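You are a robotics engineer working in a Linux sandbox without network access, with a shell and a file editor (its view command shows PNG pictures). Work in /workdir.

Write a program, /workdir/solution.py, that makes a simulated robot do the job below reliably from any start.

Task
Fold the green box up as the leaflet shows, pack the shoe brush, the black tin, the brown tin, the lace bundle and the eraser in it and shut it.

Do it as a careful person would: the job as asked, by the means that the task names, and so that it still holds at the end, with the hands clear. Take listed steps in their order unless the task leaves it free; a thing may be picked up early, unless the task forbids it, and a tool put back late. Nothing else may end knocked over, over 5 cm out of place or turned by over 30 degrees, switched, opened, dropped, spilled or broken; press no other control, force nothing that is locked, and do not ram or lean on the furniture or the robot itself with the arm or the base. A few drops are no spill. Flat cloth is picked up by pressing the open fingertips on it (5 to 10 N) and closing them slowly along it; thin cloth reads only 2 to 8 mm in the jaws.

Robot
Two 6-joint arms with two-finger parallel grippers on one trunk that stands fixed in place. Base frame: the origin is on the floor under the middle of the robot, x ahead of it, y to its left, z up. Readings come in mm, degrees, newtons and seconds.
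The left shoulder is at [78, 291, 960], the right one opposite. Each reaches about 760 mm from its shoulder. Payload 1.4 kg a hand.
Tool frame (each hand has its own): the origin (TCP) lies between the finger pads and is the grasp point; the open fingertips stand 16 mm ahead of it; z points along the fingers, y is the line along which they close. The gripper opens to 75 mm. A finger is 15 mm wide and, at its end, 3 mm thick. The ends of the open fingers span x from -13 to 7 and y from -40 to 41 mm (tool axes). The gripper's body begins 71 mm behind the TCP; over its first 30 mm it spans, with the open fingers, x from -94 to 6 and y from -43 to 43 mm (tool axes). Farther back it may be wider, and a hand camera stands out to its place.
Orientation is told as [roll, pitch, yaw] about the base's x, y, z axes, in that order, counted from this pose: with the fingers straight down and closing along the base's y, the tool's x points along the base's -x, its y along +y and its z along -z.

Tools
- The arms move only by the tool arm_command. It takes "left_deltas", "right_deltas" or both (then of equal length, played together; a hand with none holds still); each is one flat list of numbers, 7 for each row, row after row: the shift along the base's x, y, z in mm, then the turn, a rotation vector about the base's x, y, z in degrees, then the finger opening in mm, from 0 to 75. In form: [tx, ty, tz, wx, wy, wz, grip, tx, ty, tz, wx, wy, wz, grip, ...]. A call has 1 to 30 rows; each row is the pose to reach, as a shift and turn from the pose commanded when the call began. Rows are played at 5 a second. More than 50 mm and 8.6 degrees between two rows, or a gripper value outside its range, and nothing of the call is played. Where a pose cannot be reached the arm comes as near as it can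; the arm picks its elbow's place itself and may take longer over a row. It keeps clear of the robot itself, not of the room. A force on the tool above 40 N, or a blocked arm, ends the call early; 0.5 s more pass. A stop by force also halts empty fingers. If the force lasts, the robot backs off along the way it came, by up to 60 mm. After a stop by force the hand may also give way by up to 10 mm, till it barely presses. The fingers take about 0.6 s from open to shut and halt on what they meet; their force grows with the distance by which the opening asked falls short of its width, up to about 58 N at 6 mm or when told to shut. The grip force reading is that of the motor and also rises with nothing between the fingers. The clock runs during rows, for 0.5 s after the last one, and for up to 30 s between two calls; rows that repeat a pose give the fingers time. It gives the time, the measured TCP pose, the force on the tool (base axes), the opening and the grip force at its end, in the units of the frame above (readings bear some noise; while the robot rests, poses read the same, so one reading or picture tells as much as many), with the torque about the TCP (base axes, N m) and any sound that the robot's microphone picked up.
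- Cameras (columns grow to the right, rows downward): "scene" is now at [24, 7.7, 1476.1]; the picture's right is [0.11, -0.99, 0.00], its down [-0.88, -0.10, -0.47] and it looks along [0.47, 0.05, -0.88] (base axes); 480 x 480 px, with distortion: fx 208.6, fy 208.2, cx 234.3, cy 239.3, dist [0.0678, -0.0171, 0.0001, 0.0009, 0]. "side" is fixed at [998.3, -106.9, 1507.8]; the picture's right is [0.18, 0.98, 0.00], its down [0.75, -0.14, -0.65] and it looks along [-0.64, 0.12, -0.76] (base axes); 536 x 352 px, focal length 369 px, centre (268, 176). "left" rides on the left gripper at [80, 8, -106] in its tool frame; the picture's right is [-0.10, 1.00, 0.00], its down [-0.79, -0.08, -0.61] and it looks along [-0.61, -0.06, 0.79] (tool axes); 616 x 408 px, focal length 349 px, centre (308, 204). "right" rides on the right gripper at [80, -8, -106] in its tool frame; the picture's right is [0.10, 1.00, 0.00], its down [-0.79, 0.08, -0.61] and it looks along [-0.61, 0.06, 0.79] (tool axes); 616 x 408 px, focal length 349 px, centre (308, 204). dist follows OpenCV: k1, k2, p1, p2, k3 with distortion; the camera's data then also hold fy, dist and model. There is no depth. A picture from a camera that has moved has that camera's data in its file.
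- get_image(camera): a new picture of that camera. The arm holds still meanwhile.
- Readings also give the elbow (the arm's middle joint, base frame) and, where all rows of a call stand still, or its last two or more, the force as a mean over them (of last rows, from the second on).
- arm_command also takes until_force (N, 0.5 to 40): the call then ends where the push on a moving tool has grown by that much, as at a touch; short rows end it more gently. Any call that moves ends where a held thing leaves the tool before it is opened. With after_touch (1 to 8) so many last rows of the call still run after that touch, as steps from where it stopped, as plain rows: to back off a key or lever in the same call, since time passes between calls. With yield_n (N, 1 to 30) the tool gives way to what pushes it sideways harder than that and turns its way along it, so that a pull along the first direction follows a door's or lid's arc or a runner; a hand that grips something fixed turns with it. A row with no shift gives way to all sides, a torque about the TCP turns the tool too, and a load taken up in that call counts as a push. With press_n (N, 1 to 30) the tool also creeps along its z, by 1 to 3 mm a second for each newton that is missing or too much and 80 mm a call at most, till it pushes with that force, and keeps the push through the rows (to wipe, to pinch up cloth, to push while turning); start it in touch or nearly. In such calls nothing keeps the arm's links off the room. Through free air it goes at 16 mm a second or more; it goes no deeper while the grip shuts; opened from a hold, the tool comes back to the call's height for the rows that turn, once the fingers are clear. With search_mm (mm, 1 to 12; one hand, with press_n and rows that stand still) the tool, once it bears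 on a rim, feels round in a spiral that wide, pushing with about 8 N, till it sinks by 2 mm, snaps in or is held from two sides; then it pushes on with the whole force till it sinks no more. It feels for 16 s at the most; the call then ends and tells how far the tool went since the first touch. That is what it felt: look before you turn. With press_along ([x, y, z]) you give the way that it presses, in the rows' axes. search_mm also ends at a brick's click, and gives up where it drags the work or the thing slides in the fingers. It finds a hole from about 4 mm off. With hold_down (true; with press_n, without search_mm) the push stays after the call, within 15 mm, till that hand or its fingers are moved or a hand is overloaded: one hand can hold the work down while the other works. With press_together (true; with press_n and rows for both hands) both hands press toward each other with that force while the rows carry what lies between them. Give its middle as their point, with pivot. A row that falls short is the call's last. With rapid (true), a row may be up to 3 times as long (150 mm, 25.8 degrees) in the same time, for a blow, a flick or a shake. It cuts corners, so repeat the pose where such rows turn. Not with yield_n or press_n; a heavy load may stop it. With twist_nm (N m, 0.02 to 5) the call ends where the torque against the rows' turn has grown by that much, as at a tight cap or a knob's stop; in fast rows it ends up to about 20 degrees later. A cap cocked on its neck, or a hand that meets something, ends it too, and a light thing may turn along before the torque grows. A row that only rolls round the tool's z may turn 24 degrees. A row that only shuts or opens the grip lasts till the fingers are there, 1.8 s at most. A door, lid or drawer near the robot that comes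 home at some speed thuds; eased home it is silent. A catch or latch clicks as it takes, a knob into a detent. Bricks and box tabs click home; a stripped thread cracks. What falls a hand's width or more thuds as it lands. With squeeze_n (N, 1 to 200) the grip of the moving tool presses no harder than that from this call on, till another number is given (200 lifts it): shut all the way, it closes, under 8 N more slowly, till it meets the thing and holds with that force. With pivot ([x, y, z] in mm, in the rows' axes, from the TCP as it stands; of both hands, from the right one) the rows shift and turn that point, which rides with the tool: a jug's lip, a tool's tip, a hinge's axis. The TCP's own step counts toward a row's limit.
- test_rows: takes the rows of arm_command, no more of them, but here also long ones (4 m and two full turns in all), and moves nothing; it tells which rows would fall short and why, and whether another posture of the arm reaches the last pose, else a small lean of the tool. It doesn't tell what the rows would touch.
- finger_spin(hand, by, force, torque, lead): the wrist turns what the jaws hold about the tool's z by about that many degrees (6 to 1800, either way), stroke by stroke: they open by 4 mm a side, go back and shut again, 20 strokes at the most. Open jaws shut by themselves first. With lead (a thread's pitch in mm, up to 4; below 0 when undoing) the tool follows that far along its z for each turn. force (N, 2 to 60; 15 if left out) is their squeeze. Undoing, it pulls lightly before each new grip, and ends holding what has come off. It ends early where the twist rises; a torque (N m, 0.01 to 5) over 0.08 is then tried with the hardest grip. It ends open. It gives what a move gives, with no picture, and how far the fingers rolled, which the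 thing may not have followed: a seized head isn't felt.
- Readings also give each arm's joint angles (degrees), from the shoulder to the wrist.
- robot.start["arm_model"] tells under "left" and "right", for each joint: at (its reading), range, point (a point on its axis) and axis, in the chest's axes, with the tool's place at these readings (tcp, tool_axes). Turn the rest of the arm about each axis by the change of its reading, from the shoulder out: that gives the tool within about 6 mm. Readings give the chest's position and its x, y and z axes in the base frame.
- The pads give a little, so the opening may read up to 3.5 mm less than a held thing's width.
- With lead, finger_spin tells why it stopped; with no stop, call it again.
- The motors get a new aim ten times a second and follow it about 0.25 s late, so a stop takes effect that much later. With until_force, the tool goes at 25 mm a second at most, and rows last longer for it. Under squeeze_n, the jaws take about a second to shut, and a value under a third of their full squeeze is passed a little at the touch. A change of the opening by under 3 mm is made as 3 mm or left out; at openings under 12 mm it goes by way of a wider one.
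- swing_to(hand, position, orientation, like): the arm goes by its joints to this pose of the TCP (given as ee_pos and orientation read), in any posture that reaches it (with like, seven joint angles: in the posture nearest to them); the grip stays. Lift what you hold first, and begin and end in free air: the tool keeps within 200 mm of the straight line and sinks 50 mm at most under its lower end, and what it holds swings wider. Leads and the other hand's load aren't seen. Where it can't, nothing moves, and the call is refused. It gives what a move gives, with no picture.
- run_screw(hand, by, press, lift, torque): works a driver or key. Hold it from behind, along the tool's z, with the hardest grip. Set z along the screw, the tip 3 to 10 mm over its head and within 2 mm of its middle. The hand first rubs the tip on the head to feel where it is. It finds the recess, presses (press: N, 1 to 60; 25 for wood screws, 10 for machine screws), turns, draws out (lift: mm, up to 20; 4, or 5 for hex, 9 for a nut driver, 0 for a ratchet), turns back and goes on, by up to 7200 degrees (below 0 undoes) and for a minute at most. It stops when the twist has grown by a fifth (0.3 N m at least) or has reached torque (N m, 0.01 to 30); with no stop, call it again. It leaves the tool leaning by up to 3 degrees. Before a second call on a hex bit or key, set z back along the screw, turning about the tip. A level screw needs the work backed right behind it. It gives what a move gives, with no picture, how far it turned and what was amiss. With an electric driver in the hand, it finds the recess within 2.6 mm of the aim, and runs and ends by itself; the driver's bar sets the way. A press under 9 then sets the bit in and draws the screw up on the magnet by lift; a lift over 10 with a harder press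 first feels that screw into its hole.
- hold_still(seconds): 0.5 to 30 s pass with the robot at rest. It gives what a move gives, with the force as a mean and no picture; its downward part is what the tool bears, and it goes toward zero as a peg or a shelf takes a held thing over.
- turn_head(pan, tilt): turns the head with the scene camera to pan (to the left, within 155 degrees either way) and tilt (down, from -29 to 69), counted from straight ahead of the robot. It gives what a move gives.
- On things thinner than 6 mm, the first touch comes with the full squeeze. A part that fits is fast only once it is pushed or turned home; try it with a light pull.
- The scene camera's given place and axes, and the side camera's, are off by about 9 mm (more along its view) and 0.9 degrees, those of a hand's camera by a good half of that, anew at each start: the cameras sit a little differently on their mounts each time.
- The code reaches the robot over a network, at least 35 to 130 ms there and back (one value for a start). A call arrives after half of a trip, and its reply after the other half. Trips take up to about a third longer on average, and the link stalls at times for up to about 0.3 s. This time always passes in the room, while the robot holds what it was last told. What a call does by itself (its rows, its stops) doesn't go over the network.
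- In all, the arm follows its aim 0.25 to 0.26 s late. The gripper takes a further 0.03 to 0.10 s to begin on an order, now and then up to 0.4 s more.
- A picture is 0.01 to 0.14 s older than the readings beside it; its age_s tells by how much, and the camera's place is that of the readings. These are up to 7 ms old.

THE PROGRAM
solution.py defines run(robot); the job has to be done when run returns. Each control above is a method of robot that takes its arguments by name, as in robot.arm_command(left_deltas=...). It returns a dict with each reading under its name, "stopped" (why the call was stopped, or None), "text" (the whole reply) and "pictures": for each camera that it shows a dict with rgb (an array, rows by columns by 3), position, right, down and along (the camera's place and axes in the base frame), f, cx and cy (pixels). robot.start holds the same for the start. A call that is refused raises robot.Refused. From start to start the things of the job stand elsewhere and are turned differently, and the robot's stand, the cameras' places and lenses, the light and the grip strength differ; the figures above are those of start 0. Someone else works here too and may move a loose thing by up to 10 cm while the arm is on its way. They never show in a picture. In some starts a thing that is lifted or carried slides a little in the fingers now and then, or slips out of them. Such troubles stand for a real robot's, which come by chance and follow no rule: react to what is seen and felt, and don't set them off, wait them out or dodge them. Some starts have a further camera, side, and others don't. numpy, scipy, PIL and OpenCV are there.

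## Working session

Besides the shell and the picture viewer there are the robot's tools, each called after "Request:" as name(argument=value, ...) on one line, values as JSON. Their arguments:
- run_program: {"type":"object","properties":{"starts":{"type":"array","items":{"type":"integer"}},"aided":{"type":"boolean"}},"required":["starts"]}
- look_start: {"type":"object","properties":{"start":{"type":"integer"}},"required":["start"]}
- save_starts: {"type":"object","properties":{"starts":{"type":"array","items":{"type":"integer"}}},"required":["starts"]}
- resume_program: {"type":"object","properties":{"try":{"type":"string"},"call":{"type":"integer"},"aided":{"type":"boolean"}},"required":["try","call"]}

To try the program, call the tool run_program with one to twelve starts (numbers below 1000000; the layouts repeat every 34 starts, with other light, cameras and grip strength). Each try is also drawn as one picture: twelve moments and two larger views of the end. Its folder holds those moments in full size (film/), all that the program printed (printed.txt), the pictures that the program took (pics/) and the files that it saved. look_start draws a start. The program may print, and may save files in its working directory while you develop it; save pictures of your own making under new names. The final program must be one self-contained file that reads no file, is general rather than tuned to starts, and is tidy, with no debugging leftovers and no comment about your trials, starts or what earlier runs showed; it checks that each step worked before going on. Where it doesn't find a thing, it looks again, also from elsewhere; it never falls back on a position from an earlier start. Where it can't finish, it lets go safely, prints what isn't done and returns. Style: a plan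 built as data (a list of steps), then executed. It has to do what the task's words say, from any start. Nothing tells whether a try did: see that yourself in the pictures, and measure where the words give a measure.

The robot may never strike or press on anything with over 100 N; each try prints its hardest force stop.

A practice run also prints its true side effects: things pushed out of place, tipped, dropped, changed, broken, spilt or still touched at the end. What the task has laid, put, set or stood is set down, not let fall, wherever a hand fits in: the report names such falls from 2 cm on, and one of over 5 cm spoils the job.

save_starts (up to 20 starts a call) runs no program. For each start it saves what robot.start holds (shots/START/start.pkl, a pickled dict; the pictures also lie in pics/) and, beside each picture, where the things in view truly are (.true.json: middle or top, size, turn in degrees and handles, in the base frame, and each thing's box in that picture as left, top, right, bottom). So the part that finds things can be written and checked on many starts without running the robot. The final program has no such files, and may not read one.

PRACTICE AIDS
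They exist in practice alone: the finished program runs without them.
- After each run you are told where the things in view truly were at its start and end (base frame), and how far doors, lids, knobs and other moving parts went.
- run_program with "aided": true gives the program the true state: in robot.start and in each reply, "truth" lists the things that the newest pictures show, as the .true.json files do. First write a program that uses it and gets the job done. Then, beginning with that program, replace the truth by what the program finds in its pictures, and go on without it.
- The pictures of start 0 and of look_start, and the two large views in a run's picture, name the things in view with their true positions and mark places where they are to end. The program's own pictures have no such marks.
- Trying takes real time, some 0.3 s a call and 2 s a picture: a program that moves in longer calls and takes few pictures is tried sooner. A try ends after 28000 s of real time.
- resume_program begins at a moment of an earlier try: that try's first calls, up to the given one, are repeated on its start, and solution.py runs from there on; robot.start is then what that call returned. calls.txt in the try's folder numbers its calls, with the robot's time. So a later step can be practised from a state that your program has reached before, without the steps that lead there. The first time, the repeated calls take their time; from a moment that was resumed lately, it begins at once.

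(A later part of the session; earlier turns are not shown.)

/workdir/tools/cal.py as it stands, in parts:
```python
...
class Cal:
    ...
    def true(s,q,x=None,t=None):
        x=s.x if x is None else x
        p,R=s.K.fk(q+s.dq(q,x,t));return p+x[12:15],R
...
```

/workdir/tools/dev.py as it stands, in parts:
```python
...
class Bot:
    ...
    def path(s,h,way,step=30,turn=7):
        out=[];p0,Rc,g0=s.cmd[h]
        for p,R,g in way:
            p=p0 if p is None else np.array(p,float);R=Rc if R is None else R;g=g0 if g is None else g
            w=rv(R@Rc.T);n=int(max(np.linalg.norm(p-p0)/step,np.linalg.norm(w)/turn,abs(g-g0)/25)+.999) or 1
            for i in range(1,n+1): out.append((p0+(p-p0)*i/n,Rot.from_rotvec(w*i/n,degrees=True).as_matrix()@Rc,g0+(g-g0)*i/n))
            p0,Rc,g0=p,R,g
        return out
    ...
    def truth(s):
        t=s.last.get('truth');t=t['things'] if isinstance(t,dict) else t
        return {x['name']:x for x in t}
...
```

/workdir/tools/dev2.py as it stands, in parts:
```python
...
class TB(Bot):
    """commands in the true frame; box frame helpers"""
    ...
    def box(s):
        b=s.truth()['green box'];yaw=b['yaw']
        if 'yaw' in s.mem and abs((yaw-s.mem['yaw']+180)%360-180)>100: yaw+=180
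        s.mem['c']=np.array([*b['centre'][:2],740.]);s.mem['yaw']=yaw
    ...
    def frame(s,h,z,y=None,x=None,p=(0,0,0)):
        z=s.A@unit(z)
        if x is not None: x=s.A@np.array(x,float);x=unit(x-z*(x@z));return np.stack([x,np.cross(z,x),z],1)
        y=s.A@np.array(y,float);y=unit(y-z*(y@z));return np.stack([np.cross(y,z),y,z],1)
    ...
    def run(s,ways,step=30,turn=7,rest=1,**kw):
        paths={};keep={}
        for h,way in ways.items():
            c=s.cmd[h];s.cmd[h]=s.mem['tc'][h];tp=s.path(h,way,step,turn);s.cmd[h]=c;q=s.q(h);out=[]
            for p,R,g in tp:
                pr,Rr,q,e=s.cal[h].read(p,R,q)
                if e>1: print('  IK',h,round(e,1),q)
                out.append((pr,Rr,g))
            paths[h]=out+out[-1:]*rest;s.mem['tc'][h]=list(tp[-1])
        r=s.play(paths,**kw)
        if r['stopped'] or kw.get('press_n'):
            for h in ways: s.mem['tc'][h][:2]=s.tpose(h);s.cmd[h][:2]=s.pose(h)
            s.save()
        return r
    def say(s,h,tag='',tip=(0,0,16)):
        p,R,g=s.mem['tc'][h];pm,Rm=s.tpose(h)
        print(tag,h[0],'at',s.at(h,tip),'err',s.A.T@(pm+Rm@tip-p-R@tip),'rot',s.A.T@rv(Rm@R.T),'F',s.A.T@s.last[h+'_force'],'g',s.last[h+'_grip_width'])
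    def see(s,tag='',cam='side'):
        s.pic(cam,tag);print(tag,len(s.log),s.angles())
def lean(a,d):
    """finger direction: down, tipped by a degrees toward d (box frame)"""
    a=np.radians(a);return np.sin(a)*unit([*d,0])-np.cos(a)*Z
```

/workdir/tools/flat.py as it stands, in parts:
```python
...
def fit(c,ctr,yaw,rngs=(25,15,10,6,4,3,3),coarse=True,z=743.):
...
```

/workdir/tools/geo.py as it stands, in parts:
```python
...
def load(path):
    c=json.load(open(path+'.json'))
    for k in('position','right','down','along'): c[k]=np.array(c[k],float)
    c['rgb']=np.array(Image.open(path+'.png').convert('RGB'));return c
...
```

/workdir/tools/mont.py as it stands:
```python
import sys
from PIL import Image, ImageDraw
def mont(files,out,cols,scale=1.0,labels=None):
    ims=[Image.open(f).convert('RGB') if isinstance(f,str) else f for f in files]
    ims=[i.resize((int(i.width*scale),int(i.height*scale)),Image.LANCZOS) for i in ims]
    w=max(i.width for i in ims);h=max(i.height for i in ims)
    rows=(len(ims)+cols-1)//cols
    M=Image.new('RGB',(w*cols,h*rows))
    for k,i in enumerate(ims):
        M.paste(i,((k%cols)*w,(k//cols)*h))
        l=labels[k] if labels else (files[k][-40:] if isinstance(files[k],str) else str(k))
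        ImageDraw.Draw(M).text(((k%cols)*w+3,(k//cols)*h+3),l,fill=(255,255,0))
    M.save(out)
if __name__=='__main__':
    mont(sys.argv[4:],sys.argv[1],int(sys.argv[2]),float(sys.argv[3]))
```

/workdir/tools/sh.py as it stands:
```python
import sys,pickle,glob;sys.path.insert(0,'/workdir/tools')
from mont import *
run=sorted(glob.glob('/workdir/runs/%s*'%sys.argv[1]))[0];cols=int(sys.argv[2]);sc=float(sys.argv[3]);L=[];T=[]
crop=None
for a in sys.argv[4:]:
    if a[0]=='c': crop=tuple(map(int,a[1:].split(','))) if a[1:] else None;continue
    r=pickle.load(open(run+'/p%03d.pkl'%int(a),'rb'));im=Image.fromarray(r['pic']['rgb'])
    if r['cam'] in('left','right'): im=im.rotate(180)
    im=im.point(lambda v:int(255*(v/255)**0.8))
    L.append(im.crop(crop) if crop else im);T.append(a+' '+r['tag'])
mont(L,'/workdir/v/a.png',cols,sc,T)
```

Request:
resume_program(try="007_start12", call=25, aided=true)

```text
start 12: the program crashed; ended at 31 s after 2 calls; force stops 0; side effects: kit box is still touched; picture: runs/009_start12/film.png
truly, at the start (base frame, mm): green box middle [339.0, 81.0, 741.0], turned 39.0 degrees; shoe brush middle [586.0, -159.0, 760.0], turned -49.0 degrees; green box inside top [338.0, 82.0, 743.0], turned 39.0 degrees; black tin middle [628.0, -63.0, 759.0], turned -49.0 degrees; brown tin middle [687.0, -131.0, 759.0], turned -49.0 degrees; lace bundle middle [484.0, -194.0, 758.0], turned -49.0 degrees; eraser middle [548.0, -268.0, 759.0], turned -49.0 degrees; green box left side middle [239.0, 0.0, 741.0], turned to 0.0 degrees (shut 90.0, open 0.0); green box back wall middle [264.0, 173.0, 741.0], turned to -0.0 degrees (shut 90.0, open 0.0); green box left back ear middle [165.0, 92.0, 741.0], turned to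 0.0 degrees (shut 90.0, open 0.0); green box left front ear middle [313.0, -91.0, 741.0], turned to -0.0 degrees (shut 90.0, open 0.0); green box front wall middle [413.0, -11.0, 741.0], turned to -0.0 degrees (shut 90.0, open 0.0); green box right side middle [438.0, 161.0, 741.0], turned to 0.0 degrees (shut 90.0, open 0.0); green box right back ear middle [364.0, 253.0, 741.0], turned to 0.0 degrees (shut 90.0, open 0.0); green box lid middle [193.0, 261.0, 741.0], turned to 0.0 degrees (shut 90.0, open 0.0); green box wall top middle [432.0, -34.0, 741.0], turned to -0.0 degrees (shut 90.0, open 0.0)
truly, at the end (base frame, mm): green box middle [341.0, 85.0, 741.0], turned 39.0 degrees; shoe brush middle [586.0, -159.0, 760.0], turned -49.0 degrees; green box inside top [340.0, 86.0, 743.0], turned 39.0 degrees; black tin middle [628.0, -63.0, 759.0], turned -49.0 degrees; brown tin middle [687.0, -131.0, 759.0], turned -49.0 degrees; lace bundle middle [484.0, -194.0, 758.0], turned -49.0 degrees; eraser middle [548.0, -268.0, 759.0], turned -49.0 degrees; green box right side middle [441.0, 166.0, 741.0], turned to 0.0 degrees (shut 90.0, open 0.0); green box left side middle [242.0, 4.0, 742.0], turned to 0.0 degrees (shut 90.0, open 0.0); green box front wall middle [416.0, -7.0, 742.0], turned to 0.0 degrees (shut 90.0, open 0.0); green box back wall middle [267.0, 177.0, 741.0], turned to 0.0 degrees (shut 90.0, open 0.0); green box right front ear middle [515.0, 74.0, 742.0], turned to 0.0 degrees (shut 90.0, open 0.0); green box right back ear middle [367.0, 257.0, 742.0], turned to 0.0 degrees (shut 90.0, open 0.0); green box wall top middle [435.0, -30.0, 742.0], turned to -0.0 degrees (shut 90.0, open 0.0); green box left front ear middle [316.0,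 -87.0, 742.0], turned to 0.0 degrees (shut 90.0, open 0.0); green box left back ear middle [168.0, 95.0, 742.0], turned to 0.0 degrees (shut 90.0, open 0.0)
truly, parts that move: green box left side turns from 90 (shut) to 0 (open) degrees: 0 at the start, 0 to 0 on the way, 0 at the end; green box back wall turns from 90 (shut) to 0 (open) degrees: -0 at the start, -0 to -0 on the way, 0 at the end; green box left back ear turns from 90 (shut) to 0 (open) degrees: 0 at the start, 0 to 0 on the way, 0 at the end; green box left front ear turns from 90 (shut) to 0 (open) degrees: -0 at the start, -0 to -0 on the way, 0 at the end; green box front wall turns from 90 (shut) to 0 (open) degrees: -0 at the start, -0 to -0 on the way, 0 at the end; green box right side turns from 90 (shut) to 0 (open) degrees: 0 at the start, 0 to 0 on the way, 0 at the end; green box right back ear turns from 90 (shut) to 0 (open) degrees: 0 at the start, 0 to 0 on the way, 0 at the end; green box lid turns from 90 (shut) to 0 (open) degrees: 0 at the start, 0 to 0 on the way, 0 at the end
resume (np.float64(0.0), '/workdir/states/465.4_179.1_770.5_322.1_71.2_761.6_30.3.pkl')
 1 [341.0, 85.0, 741.0] y39.0 t0 
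  IK left 3.1 [ 11.2  70.6  43.4  84.2  64.3 -44.5]
  IK left 94.3 [ 10.   84.7  15.   84.   60.2 -48.1]
  IK left 51.0 [ 10.4  80.6  30.3  84.2  60.1 -47.8]
Traceback (most recent call last):
  File "solution.py", line 8, in run
    B.run({L:[W(170,20),W(166,-3)]});B.say(L,'',tip)
    ~~~~~^^^^^^^^^^^^^^^^^^^^^^^^^^^
  File "/workdir/tools/dev2.py", line 35, in run
    r=s.play(paths,**kw)
  File "/workdir/tools/dev.py", line 34, in play
    r=s.last=s.r.arm_command(**a,**kw)
             ~~~~~~~~~~~~~~~^^^^^^^^^^
Refused: row 6 steps farther than a row can; nothing moved
```

```bash
cd /workdir; python3 tools/sh.py 009 4 1.8 c100,150,320,330 2 3 4 5 6 7 8
```

```text
Traceback (most recent call last):
  File "/workdir/tools/sh.py", line 7, in <module>
    r=pickle.load(open(run+'/p%03d.pkl'%int(a),'rb'));im=Image.fromarray(r['pic']['rgb'])
                  ~~~~^^^^^^^^^^^^^^^^^^^^^^^^^^^^^^
FileNotFoundError: [Errno 2] No such file or directory: '/workdir/runs/009_start12/p002.pkl'
```

View /workdir/v/a.png

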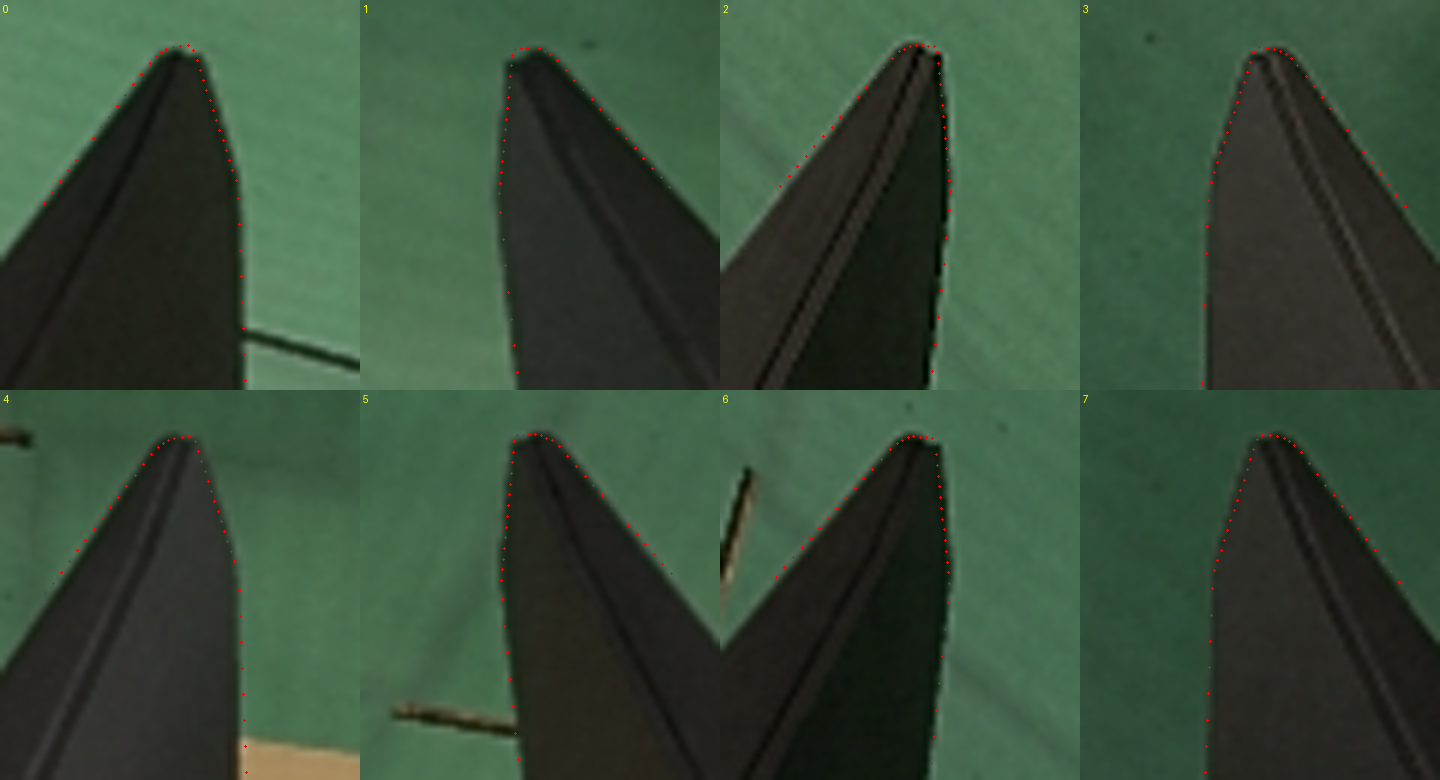

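```bash
cd /workdir; sed -i "s/if e>1: print('  IK',h,round(e,1),q)/if e>2: raise Exception(f'IK {h} {e} {q}')/" tools/dev2.py; cat > solution.py <<'E'
import sys;sys.path.insert(0,'/workdir/tools')
from dev2 import *
def run(robot):
    B=TB(robot,12);L,R_='left','right'
    Rl=B.frame(L,[0,0,-1],y=[1,0,0])
    B.run({L:[B.W([20,0,60],Rl,0),B.W([20,0,8],Rl,0),B.W([20,0,-14],Rl,0)]});B.say(L)
    B.see();B.box()
    Rr=B.frame(R_,lean(45,[1,0]),x=[0,-1,0]);tip=(0,37.5*(1 if Rr[2,1]<0 else -1),16)
    W=lambda u,z:B.W([u,0,z],Rr,75,tip)
    B.run({R_:[W(-190,150),W(-170,20),W(-166,-3)]});B.say(R_,'',tip)
    for u,z in((-155,-3),(-148,-3),(-138,-3),(-130,-3),(-130,4),(-130,10),(-130,20),(-120,30)):
        B.run({R_:[W(u,z)]});B.say(R_,f'{u},{z}',tip)
        if u>-149: B.see('','right')
E
```

```text
(no output)
```

Request:
run_program(starts=[12], aided=true)

```text
start 12: the program crashed; ended at 8 s after 4 calls; force stops 0; side effects: kit box is still touched; picture: runs/010_start12/film.png
truly, at the start (base frame, mm): green box middle [339.0, 81.0, 741.0], turned 39.0 degrees; shoe brush middle [586.0, -159.0, 760.0], turned -49.0 degrees; green box inside top [338.0, 82.0, 743.0], turned 39.0 degrees; black tin middle [628.0, -63.0, 759.0], turned -49.0 degrees; brown tin middle [687.0, -131.0, 759.0], turned -49.0 degrees; lace bundle middle [484.0, -194.0, 758.0], turned -49.0 degrees; eraser middle [548.0, -268.0, 759.0], turned -49.0 degrees; green box left side middle [239.0, 0.0, 741.0], turned to 0.0 degrees (shut 90.0, open 0.0); green box back wall middle [264.0, 173.0, 741.0], turned to -0.0 degrees (shut 90.0, open 0.0); green box left back ear middle [165.0, 92.0, 741.0], turned to 0.0 degrees (shut 90.0, open 0.0); green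 box left front ear middle [313.0, -91.0, 741.0], turned to -0.0 degrees (shut 90.0, open 0.0); green box front wall middle [413.0, -11.0, 741.0], turned to -0.0 degrees (shut 90.0, open 0.0); green box right side middle [438.0, 161.0, 741.0], turned to 0.0 degrees (shut 90.0, open 0.0); green box right back ear middle [364.0, 253.0, 741.0], turned to 0.0 degrees (shut 90.0, open 0.0); green box lid middle [193.0, 261.0, 741.0], turned to 0.0 degrees (shut 90.0, open 0.0); green box wall top middle [432.0, -34.0, 741.0], turned to -0.0 degrees (shut 90.0, open 0.0)
truly, at the end (base frame, mm): green box middle [339.0, 81.0, 741.0], turned 39.0 degrees; shoe brush middle [586.0, -159.0, 760.0], turned -49.0 degrees; green box inside top [338.0, 82.0, 743.0], turned 39.0 degrees; black tin middle [628.0, -63.0, 759.0], turned -49.0 degrees; brown tin middle [687.0, -131.0, 759.0], turned -49.0 degrees; lace bundle middle [484.0, -194.0, 758.0], turned -49.0 degrees; eraser middle [548.0, -268.0, 759.0], turned -49.0 degrees; green box right side middle [438.0, 161.0, 742.0], turned to 0.0 degrees (shut 90.0, open 0.0); green box front wall middle [413.0, -11.0, 741.0], turned to 0.0 degrees (shut 90.0, open 0.0); green box back wall middle [264.0, 173.0, 742.0], turned to 0.0 degrees (shut 90.0, open 0.0); green box left side middle [239.0, 0.0, 742.0], turned to 0.0 degrees (shut 90.0, open 0.0); green box wall top middle [432.0, -34.0, 742.0], turned to -0.0 degrees (shut 90.0, open 0.0); green box right front ear middle [512.0, 70.0, 742.0], turned to -0.0 degrees (shut 90.0, open 0.0); green box right back ear middle [364.0, 253.0, 742.0], turned to 0.0 degrees (shut 90.0, open 0.0); green box inner wall middle [450.0, -57.0, 742.0], turned to -0.0 degrees (shut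 90.0, open 0.0); green box left front ear middle [313.0, -91.0, 742.0], turned to -0.0 degrees (shut 90.0, open 0.0)
truly, parts that move: green box left side turns from 90 (shut) to 0 (open) degrees: 0 at the start, 0 to 0 on the way, 0 at the end; green box back wall turns from 90 (shut) to 0 (open) degrees: -0 at the start, -0 to -0 on the way, 0 at the end; green box left back ear turns from 90 (shut) to 0 (open) degrees: 0 at the start, 0 to 0 on the way, 0 at the end; green box left front ear turns from 90 (shut) to 0 (open) degrees: -0 at the start, -0 to -0 on the way, -0 at the end; green box front wall turns from 90 (shut) to 0 (open) degrees: -0 at the start, -0 to -0 on the way, 0 at the end; green box right side turns from 90 (shut) to 0 (open) degrees: 0 at the start, 0 to 0 on the way, 0 at the end; green box right back ear turns from 90 (shut) to 0 (open) degrees: 0 at the start, 0 to 0 on the way, 0 at the end; green box lid turns from 90 (shut) to 0 (open) degrees: 0 at the start, 0 to 0 on the way, 0 at the end
 l at [19.9 -1.6  2. ] err [-0.1 -1.6 16. ] rot [-0.3 -0.  -0.1] F [-0.4  1.2  8.4] g 0.0
 1 [339.0, 81.0, 741.0] y39.0 t0 
   !! None ["right hand out of reach, approached as far as the arm can: row 21 (row 21: the arm would meet the robot's body; short by 9.0 mm and 0.0 degrees)"]
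 r at [-183.6    0.1  110.1] err [-17.6   0.1 113.1] rot [ 0.4 -0.1 -0.1] F [0.  0.2 0.5] g 75.1
Traceback (most recent call last):
  File "solution.py", line 12, in run
    B.run({R_:[W(u,z)]});B.say(R_,f'{u},{z}',tip)
    ~~~~~^^^^^^^^^^^^^^^
  File "/workdir/tools/dev2.py", line 35, in run
    r=s.play(paths,**kw)
  File "/workdir/tools/dev.py", line 34, in play
    r=s.last=s.r.arm_command(**a,**kw)
             ~~~~~~~~~~~~~~~^^^^^^^^^^
Refused: row 1 steps farther than a row can; nothing moved
```

```bash
cd /workdir; cat > solution.py <<'E'
import sys;sys.path.insert(0,'/workdir/tools')
from dev2 import *
def run(robot):
    B=TB(robot,12);L,R_='left','right'
    B.see();B.box()
    for lam,push in((20,25),(8,25),(20,45)):
        Rl=B.frame(L,lean(lam,[-1,0]),y=[1,0,0]);tip=(0,37.5,16)
        W=lambda u,z:B.W([u,10,z],Rl,75,tip)
        B.run({L:[W(165,70),W(165,20),W(163,-4)]});B.say(L,f'lam {lam}',tip)
        e=154-push
        for u,z in((148,-4),(e,-4),(e,5),(e,12),(e,22)):
            B.run({L:[W(u,z)]});B.say(L,f'{u},{z}',tip)
            if u<147: B.see('','left')
        B.run({L:[W(150,30),W(165,70)]});B.see('free');B.box()
        if B.truth()['green box right side']['now']>8: break
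E
```

```text
(no output)
```

Request:
resume_program(try="007_start12", call=25, aided=true)

```text
start 12: the program ran to its end; ended at 58 s after 37 calls; force stops 0; side effects: kit box is still touched; picture: runs/011_start12/film.png
truly, at the start (base frame, mm): green box middle [339.0, 81.0, 741.0], turned 39.0 degrees; shoe brush middle [586.0, -159.0, 760.0], turned -49.0 degrees; green box inside top [338.0, 82.0, 743.0], turned 39.0 degrees; black tin middle [628.0, -63.0, 759.0], turned -49.0 degrees; brown tin middle [687.0, -131.0, 759.0], turned -49.0 degrees; lace bundle middle [484.0, -194.0, 758.0], turned -49.0 degrees; eraser middle [548.0, -268.0, 759.0], turned -49.0 degrees; green box left side middle [239.0, 0.0, 741.0], turned to 0.0 degrees (shut 90.0, open 0.0); green box back wall middle [264.0, 173.0, 741.0], turned to -0.0 degrees (shut 90.0, open 0.0); green box left back ear middle [165.0, 92.0, 741.0], turned to 0.0 degrees (shut 90.0, open 0.0); green box left front ear middle [313.0, -91.0, 741.0], turned to -0.0 degrees (shut 90.0, open 0.0); green box front wall middle [413.0, -11.0, 741.0], turned to -0.0 degrees (shut 90.0, open 0.0); green box right side middle [438.0, 161.0, 741.0], turned to 0.0 degrees (shut 90.0, open 0.0); green box right back ear middle [364.0, 253.0, 741.0], turned to 0.0 degrees (shut 90.0, open 0.0); green box lid middle [193.0, 261.0, 741.0], turned to 0.0 degrees (shut 90.0, open 0.0); green box wall top middle [432.0, -34.0, 741.0], turned to -0.0 degrees (shut 90.0, open 0.0)
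truly, at the end (base frame, mm): green box middle [342.0, 86.0, 741.0], turned 39.0 degrees; shoe brush middle [586.0, -159.0, 760.0], turned -49.0 degrees; green box inside top [341.0, 87.0, 743.0], turned 39.0 degrees; black tin middle [628.0, -63.0, 759.0], turned -49.0 degrees; brown tin middle [687.0, -131.0, 759.0], turned -49.0 degrees; lace bundle middle [484.0, -194.0, 758.0], turned -49.0 degrees; eraser middle [548.0, -268.0, 759.0], turned -49.0 degrees; green box right side middle [441.0, 166.0, 741.0], turned to 0.0 degrees (shut 90.0, open 0.0); green box left side middle [242.0, 5.0, 742.0], turned to 0.1 degrees (shut 90.0, open 0.0); green box front wall middle [416.0, -6.0, 741.0], turned to 0.0 degrees (shut 90.0, open 0.0); green box back wall middle [267.0, 177.0, 742.0], turned to 0.0 degrees (shut 90.0, open 0.0); green box right back ear middle [367.0, 257.0, 742.0], turned to 0.0 degrees (shut 90.0, open 0.0); green box wall top middle [435.0, -29.0, 742.0], turned to -0.0 degrees (shut 90.0, open 0.0); green box left front ear middle [316.0, -86.0, 742.0], turned to 0.0 degrees (shut 90.0, open 0.0); green box right front ear middle [515.0, 75.0, 742.0], turned to 0.0 degrees (shut 90.0, open 0.0); green box left back ear middle [168.0, 96.0, 742.0], turned to 0.0 degrees (shut 90.0, open 0.0)
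truly, parts that move: green box left side turns from 90 (shut) to 0 (open) degrees: 0 at the start, 0 to 0.1 on the way, 0.1 at the end; green box back wall turns from 90 (shut) to 0 (open) degrees: -0 at the start, -0 to -0 on the way, 0 at the end; green box left back ear turns from 90 (shut) to 0 (open) degrees: 0 at the start, 0 to 0 on the way, 0 at the end; green box left front ear turns from 90 (shut) to 0 (open) degrees: -0 at the start, -0 to -0 on the way, 0 at the end; green box front wall turns from 90 (shut) to 0 (open) degrees: -0 at the start, -0 to -0 on the way, 0 at the end; green box right side turns from 90 (shut) to 0 (open) degrees: 0 at the start, 0 to 13.9 on the way, 0 at the end; green box right back ear turns from 90 (shut) to 0 (open) degrees: 0 at the start, 0 to 0 on the way, 0 at the end; green box lid turns from 90 (shut) to 0 (open) degrees: 0 at the start, 0 to 0 on the way, 0 at the end
resume (np.float64(0.0), '/workdir/states/465.4_179.1_770.5_322.1_71.2_761.6_30.3.pkl')
 1 [341.0, 85.0, 741.0] y39.0 t0 
lam 20 l at [164.7   8.5   0.5] err [ 1.7 -1.5  4.5] rot [-0.3 -0.5 -0. ] F [ 0.7 -0.3  2.3] g 75.1
148,-4 l at [160.9   7.1   0.8] err [12.9 -2.9  4.8] rot [-1.  -2.   0.2] F [1.5 0.2 1.6] g 75.1
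129,-4 l at [153.1   5.6   0.6] err [24.1 -4.4  4.6] rot [-1.2 -3.9  0.1] F [ 5.  -0.3  2.3] g 75.1
 2 [341.0, 85.0, 741.0] y39.0 t0 
129,5 l at [153.2   5.8   1.6] err [24.2 -4.2 -3.4] rot [-1.4 -4.   0.1] F [ 4.1 -1.3  0.3] g 75.1
 3 [341.0, 85.0, 741.0] y39.0 t0 
129,12 l at [152.6   6.2   5.3] err [23.6 -3.8 -6.7] rot [-1.4 -4.   0.1] F [ 2.2  1.6 -0.7] g 75.1
 4 [341.0, 85.0, 741.0] y39.0 t0 rs=4
129,22 l at [133.4  11.8  17.9] err [ 4.4  1.8 -4.1] rot [ 0.3 -0.7 -0.2] F [ 0.5 -1.3 -0.5] g 75.1
 5 [341.0, 85.0, 741.0] y39.0 t0 
free 6 [342.0, 85.0, 741.0] y39.0 t0 
lam 8 l at [164.2   8.3   0.2] err [ 1.2 -1.7  4.2] rot [-0.7  0.2 -0.2] F [ 0.1 -0.8  2.8] g 74.8
148,-4 l at [160.4   7.6   0.2] err [12.4 -2.4  4.2] rot [-0.7 -2.  -0.2] F [ 2.6 -1.3  1.1] g 75.1
129,-4 l at [152.2   6.7   0.4] err [23.2 -3.3  4.4] rot [-1.  -3.9  0.2] F [3.4 0.1 0.2] g 75.1
 7 [342.0, 85.0, 741.0] y39.0 t0 
129,5 l at [151.8   6.8   3.3] err [22.8 -3.2 -1.7] rot [-1.  -3.9  0.2] F [ 5.5 -0.8 -2.7] g 75.1
 8 [342.0, 85.0, 741.0] y39.0 t0 rs=3
129,12 l at [151.8   6.9   9. ] err [22.8 -3.1 -3. ] rot [-1.1 -3.9  0.2] F [ 5.  -1.1 -3.6] g 75.1
 9 [342.0, 85.0, 741.0] y39.0 t0 rs=9
129,22 l at [150.4   7.4  14. ] err [21.4 -2.6 -8. ] rot [-1.1 -3.7  0.1] F [ 3.4 -0.3 -4.2] g 75.1
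 10 [342.0, 85.0, 742.0] y39.0 t0 rs=14
free 11 [342.0, 85.0, 741.0] y39.0 t0 
lam 20 l at [164.2   8.9   0.8] err [ 1.2 -1.1  4.8] rot [-0.1 -0.6 -0. ] F [ 0.7 -0.1  2.5] g 74.8
148,-4 l at [160.5   7.4   0.9] err [12.5 -2.6  4.9] rot [-0.9 -1.7  0.3] F [ 3.2 -0.9  1.8] g 75.1
109,-4 l at [150.6   5.4   0.8] err [41.6 -4.6  4.8] rot [-1.6 -7.1  0.3] F [8.3 0.1 1.7] g 75.1
 12 [342.0, 85.0, 741.0] y39.0 t0 
109,5 l at [150.8   5.5   2.3] err [41.8 -4.5 -2.7] rot [-1.6 -7.3  0.2] F [ 8.   1.4 -1.6] g 75.1
 13 [342.0, 85.0, 741.0] y39.0 t0 rs=1
109,12 l at [150.5   5.4   7.6] err [41.5 -4.6 -4.4] rot [-1.6 -7.3  0.2] F [ 8.   0.8 -1.4] g 75.1
 14 [342.0, 85.0, 741.0] y39.0 t0 rs=6
109,22 l at [113.8   8.8  19.9] err [ 4.8 -1.2 -2.1] rot [ 0.  -1.2 -0.5] F [ 1.7 -1.4 -0.4] g 75.1
 15 [342.0, 85.0, 741.0] y39.0 t0 
free 16 [342.0, 86.0, 741.0] y39.0 t0
```

```bash
cd /workdir; python3 tools/sh.py 011 4 2.2 c120,190,290,320 2 4 7 8 9 10 12 14; python3 - <<'E'
import sys;sys.path.insert(0,'/workdir/tools')
from flat import *;from cal import *;import pickle
np.set_printoptions(precision=1,suppress=True,linewidth=200)
C=pickle.load(open('cal12.pkl','rb'))['left']
for n in(2,5,7,12,15):
    r=pickle.load(open('runs/011_start12/p%03d.pkl'%n,'rb'));c=dict(r['pic'])
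    q=C.K.ik(np.array(r['left_ee_pos']),ori(r['left_orientation']),np.array(r['left_joint angles'])[J])[0]
    p,R=C.true(q);cp,cR=C.cam(p,R);c['position']=cp;c['right'],c['down'],c['along']=cR.T
    F=fit(c,np.array([341.5,85.2]),39,(8,6,4,3,3),False);k=F['cam'];dR=M(k)@cR.T;A=rot([0,0,1],39)
    print(n,F['n'],F['med'],A.T@(k['position']+dR@(p-cp)-p),A.T@rv(dR),F['sd'])
E
```

```text
2 101 0.16932437153010804 [1.7 0.5 0. ] [-0.7 -0.4  0.1] [0.3 0.4 0.2 0.3 0.3 0.2]
5 116 0.20460948706731152 [ 0.5 -0.2 -0.9] [-0.3  0.1 -0. ] [0.3 0.4 0.2 0.3 0.3 0.2]
7 94 0.2284927703967271 [ 2.  -0.5 -0.4] [-0.6 -0.4 -0. ] [0.4 0.5 0.2 0.4 0.3 0.2]
12 107 0.19926035670016914 [3.1 2.1 1.5] [-0.3 -0.8  0.1] [0.3 0.4 0.2 0.3 0.3 0.2]
15 120 0.2604502753725214 [-1.  -1.7 -1.2] [-0.3  0.3 -0.4] [0.3 0.3 0.1 0.3 0.3 0.2]
```

View /workdir/v/a.png

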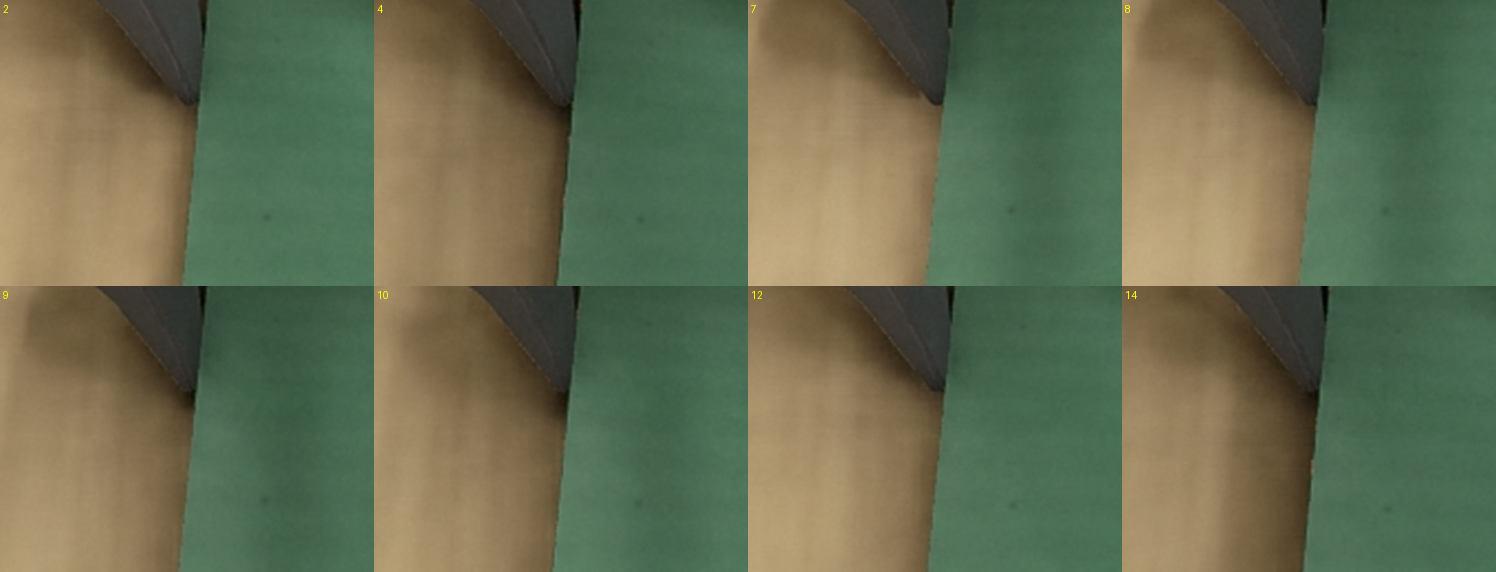

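```bash
cd /workdir; cat > solution.py <<'E'
import sys;sys.path.insert(0,'/workdir/tools')
from dev2 import *
def run(robot):
    B=TB(robot,12);L,R_='left','right'
    B.see();B.box()
    for lam,push in((5,24),(0,24),(5,35)):
        Rl=B.frame(L,lean(lam,[-1,0]),y=[1,0,0]);tip=(0,37.5,16)
        W=lambda u,z:B.W([u,10,z],Rl,75,tip)
        B.run({L:[W(165,70),W(165,20),W(162,-4),W(148,-4),W(154-push,-4)]});B.say(L,f'lam {lam}',tip)
        B.run({L:[W(101.5+53*np.cos(a)-push,53*np.sin(a)+6) for a in np.radians([5,12,20,28,36])]});B.say(L,'arc',tip);B.see('','left')
        if B.truth()['green box right side']['now']>8: break
    for u in(105,95,85,75,65,55):
        B.run({L:[W(u,36)]});B.say(L,f'{u}',tip);B.see('pushed')
        if u<100: B.run({L:[W(u+25,34),W(160,30)]});B.see('free')
E
```

```text
(no output)
```

Request:
resume_program(try="007_start12", call=25, aided=true)

```text
start 12: the program ran to its end; ended at 57 s after 32 calls; force stops 0; side effects: kit box is still touched; picture: runs/012_start12/film.png
truly, at the start (base frame, mm): green box middle [339.0, 81.0, 741.0], turned 39.0 degrees; shoe brush middle [586.0, -159.0, 760.0], turned -49.0 degrees; green box inside top [338.0, 82.0, 743.0], turned 39.0 degrees; black tin middle [628.0, -63.0, 759.0], turned -49.0 degrees; brown tin middle [687.0, -131.0, 759.0], turned -49.0 degrees; lace bundle middle [484.0, -194.0, 758.0], turned -49.0 degrees; eraser middle [548.0, -268.0, 759.0], turned -49.0 degrees; green box left side middle [239.0, 0.0, 741.0], turned to 0.0 degrees (shut 90.0, open 0.0); green box back wall middle [264.0, 173.0, 741.0], turned to -0.0 degrees (shut 90.0, open 0.0); green box left back ear middle [165.0, 92.0, 741.0], turned to 0.0 degrees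 (shut 90.0, open 0.0); green box left front ear middle [313.0, -91.0, 741.0], turned to -0.0 degrees (shut 90.0, open 0.0); green box front wall middle [413.0, -11.0, 741.0], turned to -0.0 degrees (shut 90.0, open 0.0); green box right side middle [438.0, 161.0, 741.0], turned to 0.0 degrees (shut 90.0, open 0.0); green box right back ear middle [364.0, 253.0, 741.0], turned to 0.0 degrees (shut 90.0, open 0.0); green box lid middle [193.0, 261.0, 741.0], turned to 0.0 degrees (shut 90.0, open 0.0); green box wall top middle [432.0, -34.0, 741.0], turned to -0.0 degrees (shut 90.0, open 0.0)
truly, at the end (base frame, mm): green box middle [342.0, 86.0, 741.0], turned 39.0 degrees; shoe brush middle [586.0, -159.0, 760.0], turned -49.0 degrees; green box inside top [341.0, 87.0, 743.0], turned 39.0 degrees; black tin middle [628.0, -63.0, 759.0], turned -49.0 degrees; brown tin middle [687.0, -131.0, 759.0], turned -49.0 degrees; lace bundle middle [484.0, -194.0, 758.0], turned -49.0 degrees; eraser middle [548.0, -268.0, 759.0], turned -49.0 degrees; green box right side middle [441.0, 166.0, 742.0], turned to 0.0 degrees (shut 90.0, open 0.0); green box left side middle [242.0, 5.0, 742.0], turned to 0.0 degrees (shut 90.0, open 0.0); green box front wall middle [416.0, -6.0, 741.0], turned to 0.0 degrees (shut 90.0, open 0.0); green box back wall middle [267.0, 177.0, 741.0], turned to 0.0 degrees (shut 90.0, open 0.0); green box right back ear middle [367.0, 257.0, 742.0], turned to 0.0 degrees (shut 90.0, open 0.0); green box right front ear middle [515.0, 75.0, 742.0], turned to 0.0 degrees (shut 90.0, open 0.0); green box wall top middle [435.0, -29.0, 742.0], turned to -0.0 degrees (shut 90.0, open 0.0); green box left front ear middle [317.0, -86.0, 742.0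], turned to 0.0 degrees (shut 90.0, open 0.0); green box left back ear middle [168.0, 96.0, 742.0], turned to 0.0 degrees (shut 90.0, open 0.0)
truly, parts that move: green box left side turns from 90 (shut) to 0 (open) degrees: 0 at the start, 0 to 0 on the way, 0 at the end; green box back wall turns from 90 (shut) to 0 (open) degrees: -0 at the start, -0 to -0 on the way, 0 at the end; green box left back ear turns from 90 (shut) to 0 (open) degrees: 0 at the start, 0 to 0 on the way, 0 at the end; green box left front ear turns from 90 (shut) to 0 (open) degrees: -0 at the start, -0 to -0 on the way, 0 at the end; green box front wall turns from 90 (shut) to 0 (open) degrees: -0 at the start, -0 to -0 on the way, 0 at the end; green box right side turns from 90 (shut) to 0 (open) degrees: 0 at the start, 0 to 4 on the way, 0 at the end; green box right back ear turns from 90 (shut) to 0 (open) degrees: 0 at the start, 0 to 0 on the way, 0 at the end; green box lid turns from 90 (shut) to 0 (open) degrees: 0 at the start, 0 to 0 on the way, 0 at the end
err [ 3.4  0.7 -2.7] rot [ 0.4 -0.5  0.1] F [-0.7  0.3 -0.8] g 75.1
 2 [341.0, 85.0, 741.0] y39.0 t0 
lam 0 l at [147.    4.7   6.7] err [17.  -5.3 10.7] rot [-1.1 -2.8 -0. ] F [1.9 0.3 3.2] g 74.8
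arc l at [128.1  12.5  30.9] err [ 7.7  2.5 -6.3] rot [ 0.5 -1.1  0.5] F [ 2.5 -1.7 -3.9] g 74.8
 3 [342.0, 86.0, 741.0] y39.0 t0 
lam 5 l at [152.    6.8   3.7] err [33.  -3.2  7.7] rot [-1.1 -5.1  0.3] F [6.  0.6 3.9] g 75.1
arc l at [124.   10.3  26.3] err [ 14.7   0.3 -10.9] rot [ 0.5 -2.8  0.6] F [ 3.8 -1.7 -5.9] g 74.8
 4 [342.0, 86.0, 741.0] y39.0 t0 
105 l at [123.6  11.6  26.5] err [18.6  1.6 -9.5] rot [ 0.5 -3.1  0.9] F [ 4.1 -0.9 -5.5] g 74.5
pushed 5 [342.0, 86.0, 741.0] y39.0 t0 
95 l at [123.7  12.4  28.4] err [28.7  2.4 -7.6] rot [ 0.2 -4.7  1.7] F [ 6.8 -1.1 -6.9] g 74.5
pushed 6 [342.0, 86.0, 741.0] y39.0 t0 
free 7 [342.0, 86.0, 741.0] y39.0 t0 
85 l at [125.3  11.7  38.5] err [40.3  1.7  2.5] rot [-1.  -5.6  2.7] F [10.1  1.1  0.5] g 74.2
pushed 8 [342.0, 86.0, 741.0] y39.0 t0 
free 9 [342.0, 86.0, 741.0] y39.0 t0 
   !! None ['left hand out of reach, approached as far as the arm can: row 3 (row 3: the arm would meet the other arm; short by 4.0 mm and 0.0 degrees)']
75 l at [126.2  12.6  41.2] err [51.2  2.6  5.2] rot [-0.6 -6.6  2.5] F [13.2  0.4 -0.3] g 73.9
pushed 10 [342.0, 86.0, 741.0] y39.0 t0 
   !! None ['left hand out of reach, approached as far as the arm can: row 1 (row 1: the arm would meet the other arm; short by 22.0 mm and 6.0 degrees)']
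free 11 [342.0, 86.0, 741.0] y39.0 t0 
   !! None ['left hand out of reach, approached as far as the arm can: row 3 (row 3: the arm would meet the other arm; short by 20.0 mm and 0.0 degrees)']
65 l at [119.6   7.4  32.6] err [54.6 -2.6 -3.4] rot [-0.6 -1.9  0.4] F [16.5  1.1  0. ] g 73.7
pushed 12 [342.0, 86.0, 741.0] y39.0 t0 
   !! None ['left hand out of reach, approached as far as the arm can: row 1 (row 1: the arm would meet the other arm; short by 30.0 mm and 2.0 degrees)']
free 13 [342.0, 86.0, 741.0] y39.0 t0 
   !! None ['left hand out of reach, approached as far as the arm can: row 2 (row 2: the arm would meet the other arm; short by 8.0 mm and 0.0 degrees)']
55 l at [118.7   6.1  31.7] err [63.7 -3.9 -4.3] rot [-0.6 -1.3 -0.1] F [17.7  1.5 -0.4] g 73.4
pushed 14 [342.0, 86.0, 741.0] y39.0 t0 
   !! None ['left hand out of reach, approached as far as the arm can: row 1 (row 1: the arm would meet the other arm; short by 40.0 mm and 2.0 degrees)']
free 15 [342.0, 86.0, 741.0] y39.0 t0
```

```bash
cd /workdir; cat > solution.py <<'E'
import sys;sys.path.insert(0,'/workdir/tools')
from dev2 import *
def run(robot):
    B=TB(robot,12);L,R_='left','right'
    Rl=B.frame(L,lean(9,[-1,0]),y=[1,0,0]);tip=(0,37.5,16)
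    W=lambda u,z,g=75:B.W([u,0,z],Rl,g,(0,g/2,16))
    B.run({L:[W(165,100),W(165,40)]})
    Rr=B.frame(R_,lean(35,[1,.2]),x=[0,-1,0])
    B.run({R_:[B.W([-15,0,150],Rr,0),B.W([-15,0,20],Rr,0),B.W([-15,0,3],Rr,0)]});B.say(R_)
    B.run({R_:[B.W([-25,-2,-22],Rr,0)]},step=6);B.say(R_)
    B.see();B.box()
    for push in(24,30):
        B.run({L:[W(165,40),W(165,20),W(162,-4),W(148,-4),W(154-push,-4)]});B.say(L,'in',tip)
        B.run({L:[W(101.5+53*np.cos(a)-push,53*np.sin(a)+6) for a in np.radians([5,12,20,28,36])]});B.say(L,'arc',tip);B.see('','left')
        if B.truth()['green box right side']['now']>8: break
    B.run({L:[W(110,38,45)]});B.see('pushed')
    for u in(100,90,80,70,60):
        B.run({L:[W(u,38,30)]});B.say(L,f'{u}',(0,15,16));B.see('pushed')
        B.run({L:[W(u+25,38,30),W(150,34,75)]});B.see('free')
E
```

```text
(no output)
```

Request:
run_program(starts=[12], aided=true)

```text
start 12: the program ran to its end; ended at 34 s after 32 calls; force stops 0; side effects: kit box is still touched; picture: runs/013_start12/film.png
truly, at the start (base frame, mm): green box middle [339.0, 81.0, 741.0], turned 39.0 degrees; shoe brush middle [586.0, -159.0, 760.0], turned -49.0 degrees; green box inside top [338.0, 82.0, 743.0], turned 39.0 degrees; black tin middle [628.0, -63.0, 759.0], turned -49.0 degrees; brown tin middle [687.0, -131.0, 759.0], turned -49.0 degrees; lace bundle middle [484.0, -194.0, 758.0], turned -49.0 degrees; eraser middle [548.0, -268.0, 759.0], turned -49.0 degrees; green box left side middle [239.0, 0.0, 741.0], turned to 0.0 degrees (shut 90.0, open 0.0); green box back wall middle [264.0, 173.0, 741.0], turned to -0.0 degrees (shut 90.0, open 0.0); green box left back ear middle [165.0, 92.0, 741.0], turned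 to 0.0 degrees (shut 90.0, open 0.0); green box left front ear middle [313.0, -91.0, 741.0], turned to -0.0 degrees (shut 90.0, open 0.0); green box front wall middle [413.0, -11.0, 741.0], turned to -0.0 degrees (shut 90.0, open 0.0); green box right side middle [438.0, 161.0, 741.0], turned to 0.0 degrees (shut 90.0, open 0.0); green box right back ear middle [364.0, 253.0, 741.0], turned to 0.0 degrees (shut 90.0, open 0.0); green box lid middle [193.0, 261.0, 741.0], turned to 0.0 degrees (shut 90.0, open 0.0); green box wall top middle [432.0, -34.0, 741.0], turned to -0.0 degrees (shut 90.0, open 0.0)
truly, at the end (base frame, mm): green box middle [346.0, 88.0, 741.0], turned 39.0 degrees; shoe brush middle [586.0, -159.0, 760.0], turned -49.0 degrees; green box inside top [345.0, 89.0, 743.0], turned 39.0 degrees; black tin middle [628.0, -63.0, 759.0], turned -49.0 degrees; brown tin middle [687.0, -131.0, 759.0], turned -49.0 degrees; lace bundle middle [484.0, -194.0, 758.0], turned -49.0 degrees; eraser middle [548.0, -268.0, 759.0], turned -49.0 degrees; green box right side middle [445.0, 169.0, 741.0], turned to 0.0 degrees (shut 90.0, open 0.0); green box left side middle [247.0, 7.0, 742.0], turned to 0.0 degrees (shut 90.0, open 0.0); green box front wall middle [421.0, -4.0, 741.0], turned to 0.0 degrees (shut 90.0, open 0.0); green box back wall middle [271.0, 179.0, 741.0], turned to 0.0 degrees (shut 90.0, open 0.0); green box right front ear middle [519.0, 78.0, 742.0], turned to 0.0 degrees (shut 90.0, open 0.0); green box right back ear middle [371.0, 260.0, 742.0], turned to 0.0 degrees (shut 90.0, open 0.0); green box wall top middle [440.0, -27.0, 742.0], turned to -0.0 degrees (shut 90.0, open 0.0); green box left front ear middle [321.0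, -84.0, 742.0], turned to -0.0 degrees (shut 90.0, open 0.0); green box left back ear middle [172.0, 98.0, 742.0], turned to 0.0 degrees (shut 90.0, open 0.0)
truly, parts that move: green box left side turns from 90 (shut) to 0 (open) degrees: 0 at the start, 0 to 0 on the way, 0 at the end; green box back wall turns from 90 (shut) to 0 (open) degrees: -0 at the start, -0 to -0 on the way, 0 at the end; green box left back ear turns from 90 (shut) to 0 (open) degrees: 0 at the start, 0 to 0 on the way, 0 at the end; green box left front ear turns from 90 (shut) to 0 (open) degrees: -0 at the start, -0 to -0 on the way, -0 at the end; green box front wall turns from 90 (shut) to 0 (open) degrees: -0 at the start, -0 to -0 on the way, 0 at the end; green box right side turns from 90 (shut) to 0 (open) degrees: 0 at the start, 0 to 0.1 on the way, 0 at the end; green box right back ear turns from 90 (shut) to 0 (open) degrees: 0 at the start, 0 to 0 on the way, 0 at the end; green box lid turns from 90 (shut) to 0 (open) degrees: 0 at the start, 0 to 0 on the way, 0 at the end
 r at [-13.1  -0.4   7.6] err [ 1.9 -0.4  4.6] rot [ 0.2 -0.6 -0.2] F [-0.6  0.1  0.8] g 0.0
 r at [-3.5  2.1  5.4] err [21.5  4.1 27.4] rot [ 0.8 -5.5 -0.7] F [-2.5 -0.7  7.2] g 0.0
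 1 [346.0, 88.0, 741.0] y39.0 t0 
in l at [152.   -2.    0.7] err [22.  -2.   4.7] rot [-0.8 -3.7  0.4] F [ 3.7 -1.   2.7] g 75.1
arc l at [123.8   1.6  34.6] err [ 3.5  1.6 -2.6] rot [ 0.3 -0.8  0.1] F [-0.4 -0.3 -0.1] g 75.1
 2 [346.0, 88.0, 741.0] y39.0 t0 
in l at [151.6  -2.3   0. ] err [27.6 -2.3  4. ] rot [-0.9 -4.4  0.5] F [ 5.4 -0.2  0.7] g 75.1
arc l at [118.6   1.7  34.8] err [ 4.2  1.7 -2.3] rot [ 0.4 -0.7 -0.1] F [-0.1 -0.4  0.3] g 75.1
 3 [346.0, 88.0, 741.0] y39.0 t0 
pushed 4 [346.0, 88.0, 741.0] y39.0 t0 
100 l at [101.3  -0.4  40.3] err [ 1.3 -0.4  2.3] rot [-0.1 -0.5 -0.2] F [ 1.1 -0.  -0.3] g 29.6
pushed 5 [346.0, 88.0, 741.0] y39.0 t0 
free 6 [346.0, 88.0, 741.0] y39.0 t0 
90 l at [91.2  2.5 36.2] err [ 1.2  2.5 -1.8] rot [0.7 0.1 0.1] F [-0.  -1.1 -0.7] g 30.4
pushed 7 [346.0, 88.0, 741.0] y39.0 t0 
free 8 [346.0, 88.0, 741.0] y39.0 t0 
80 l at [80.8  2.1 36.8] err [ 0.8  2.1 -1.2] rot [ 0.6 -0.  -0.2] F [ 0.3 -0.4 -0.2] g 30.4
pushed 9 [346.0, 88.0, 741.0] y39.0 t0 
free 10 [346.0, 88.0, 741.0] y39.0 t0 
70 l at [71.9  1.2 36.8] err [ 1.9  1.2 -1.2] rot [ 0.4 -0.1  0.1] F [ 0.3 -2.8  0. ] g 29.9
pushed 11 [346.0, 88.0, 741.0] y39.0 t0 
free 12 [346.0, 88.0, 741.0] y39.0 t0 
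60 l at [61.1  1.4 35.6] err [ 1.1  1.4 -2.4] rot [0.7 0.1 0.2] F [ 0.1 -1.3 -0.7] g 29.6
pushed 13 [346.0, 88.0, 741.0] y39.0 t0 
free 14 [346.0, 88.0, 741.0] y39.0 t0
```

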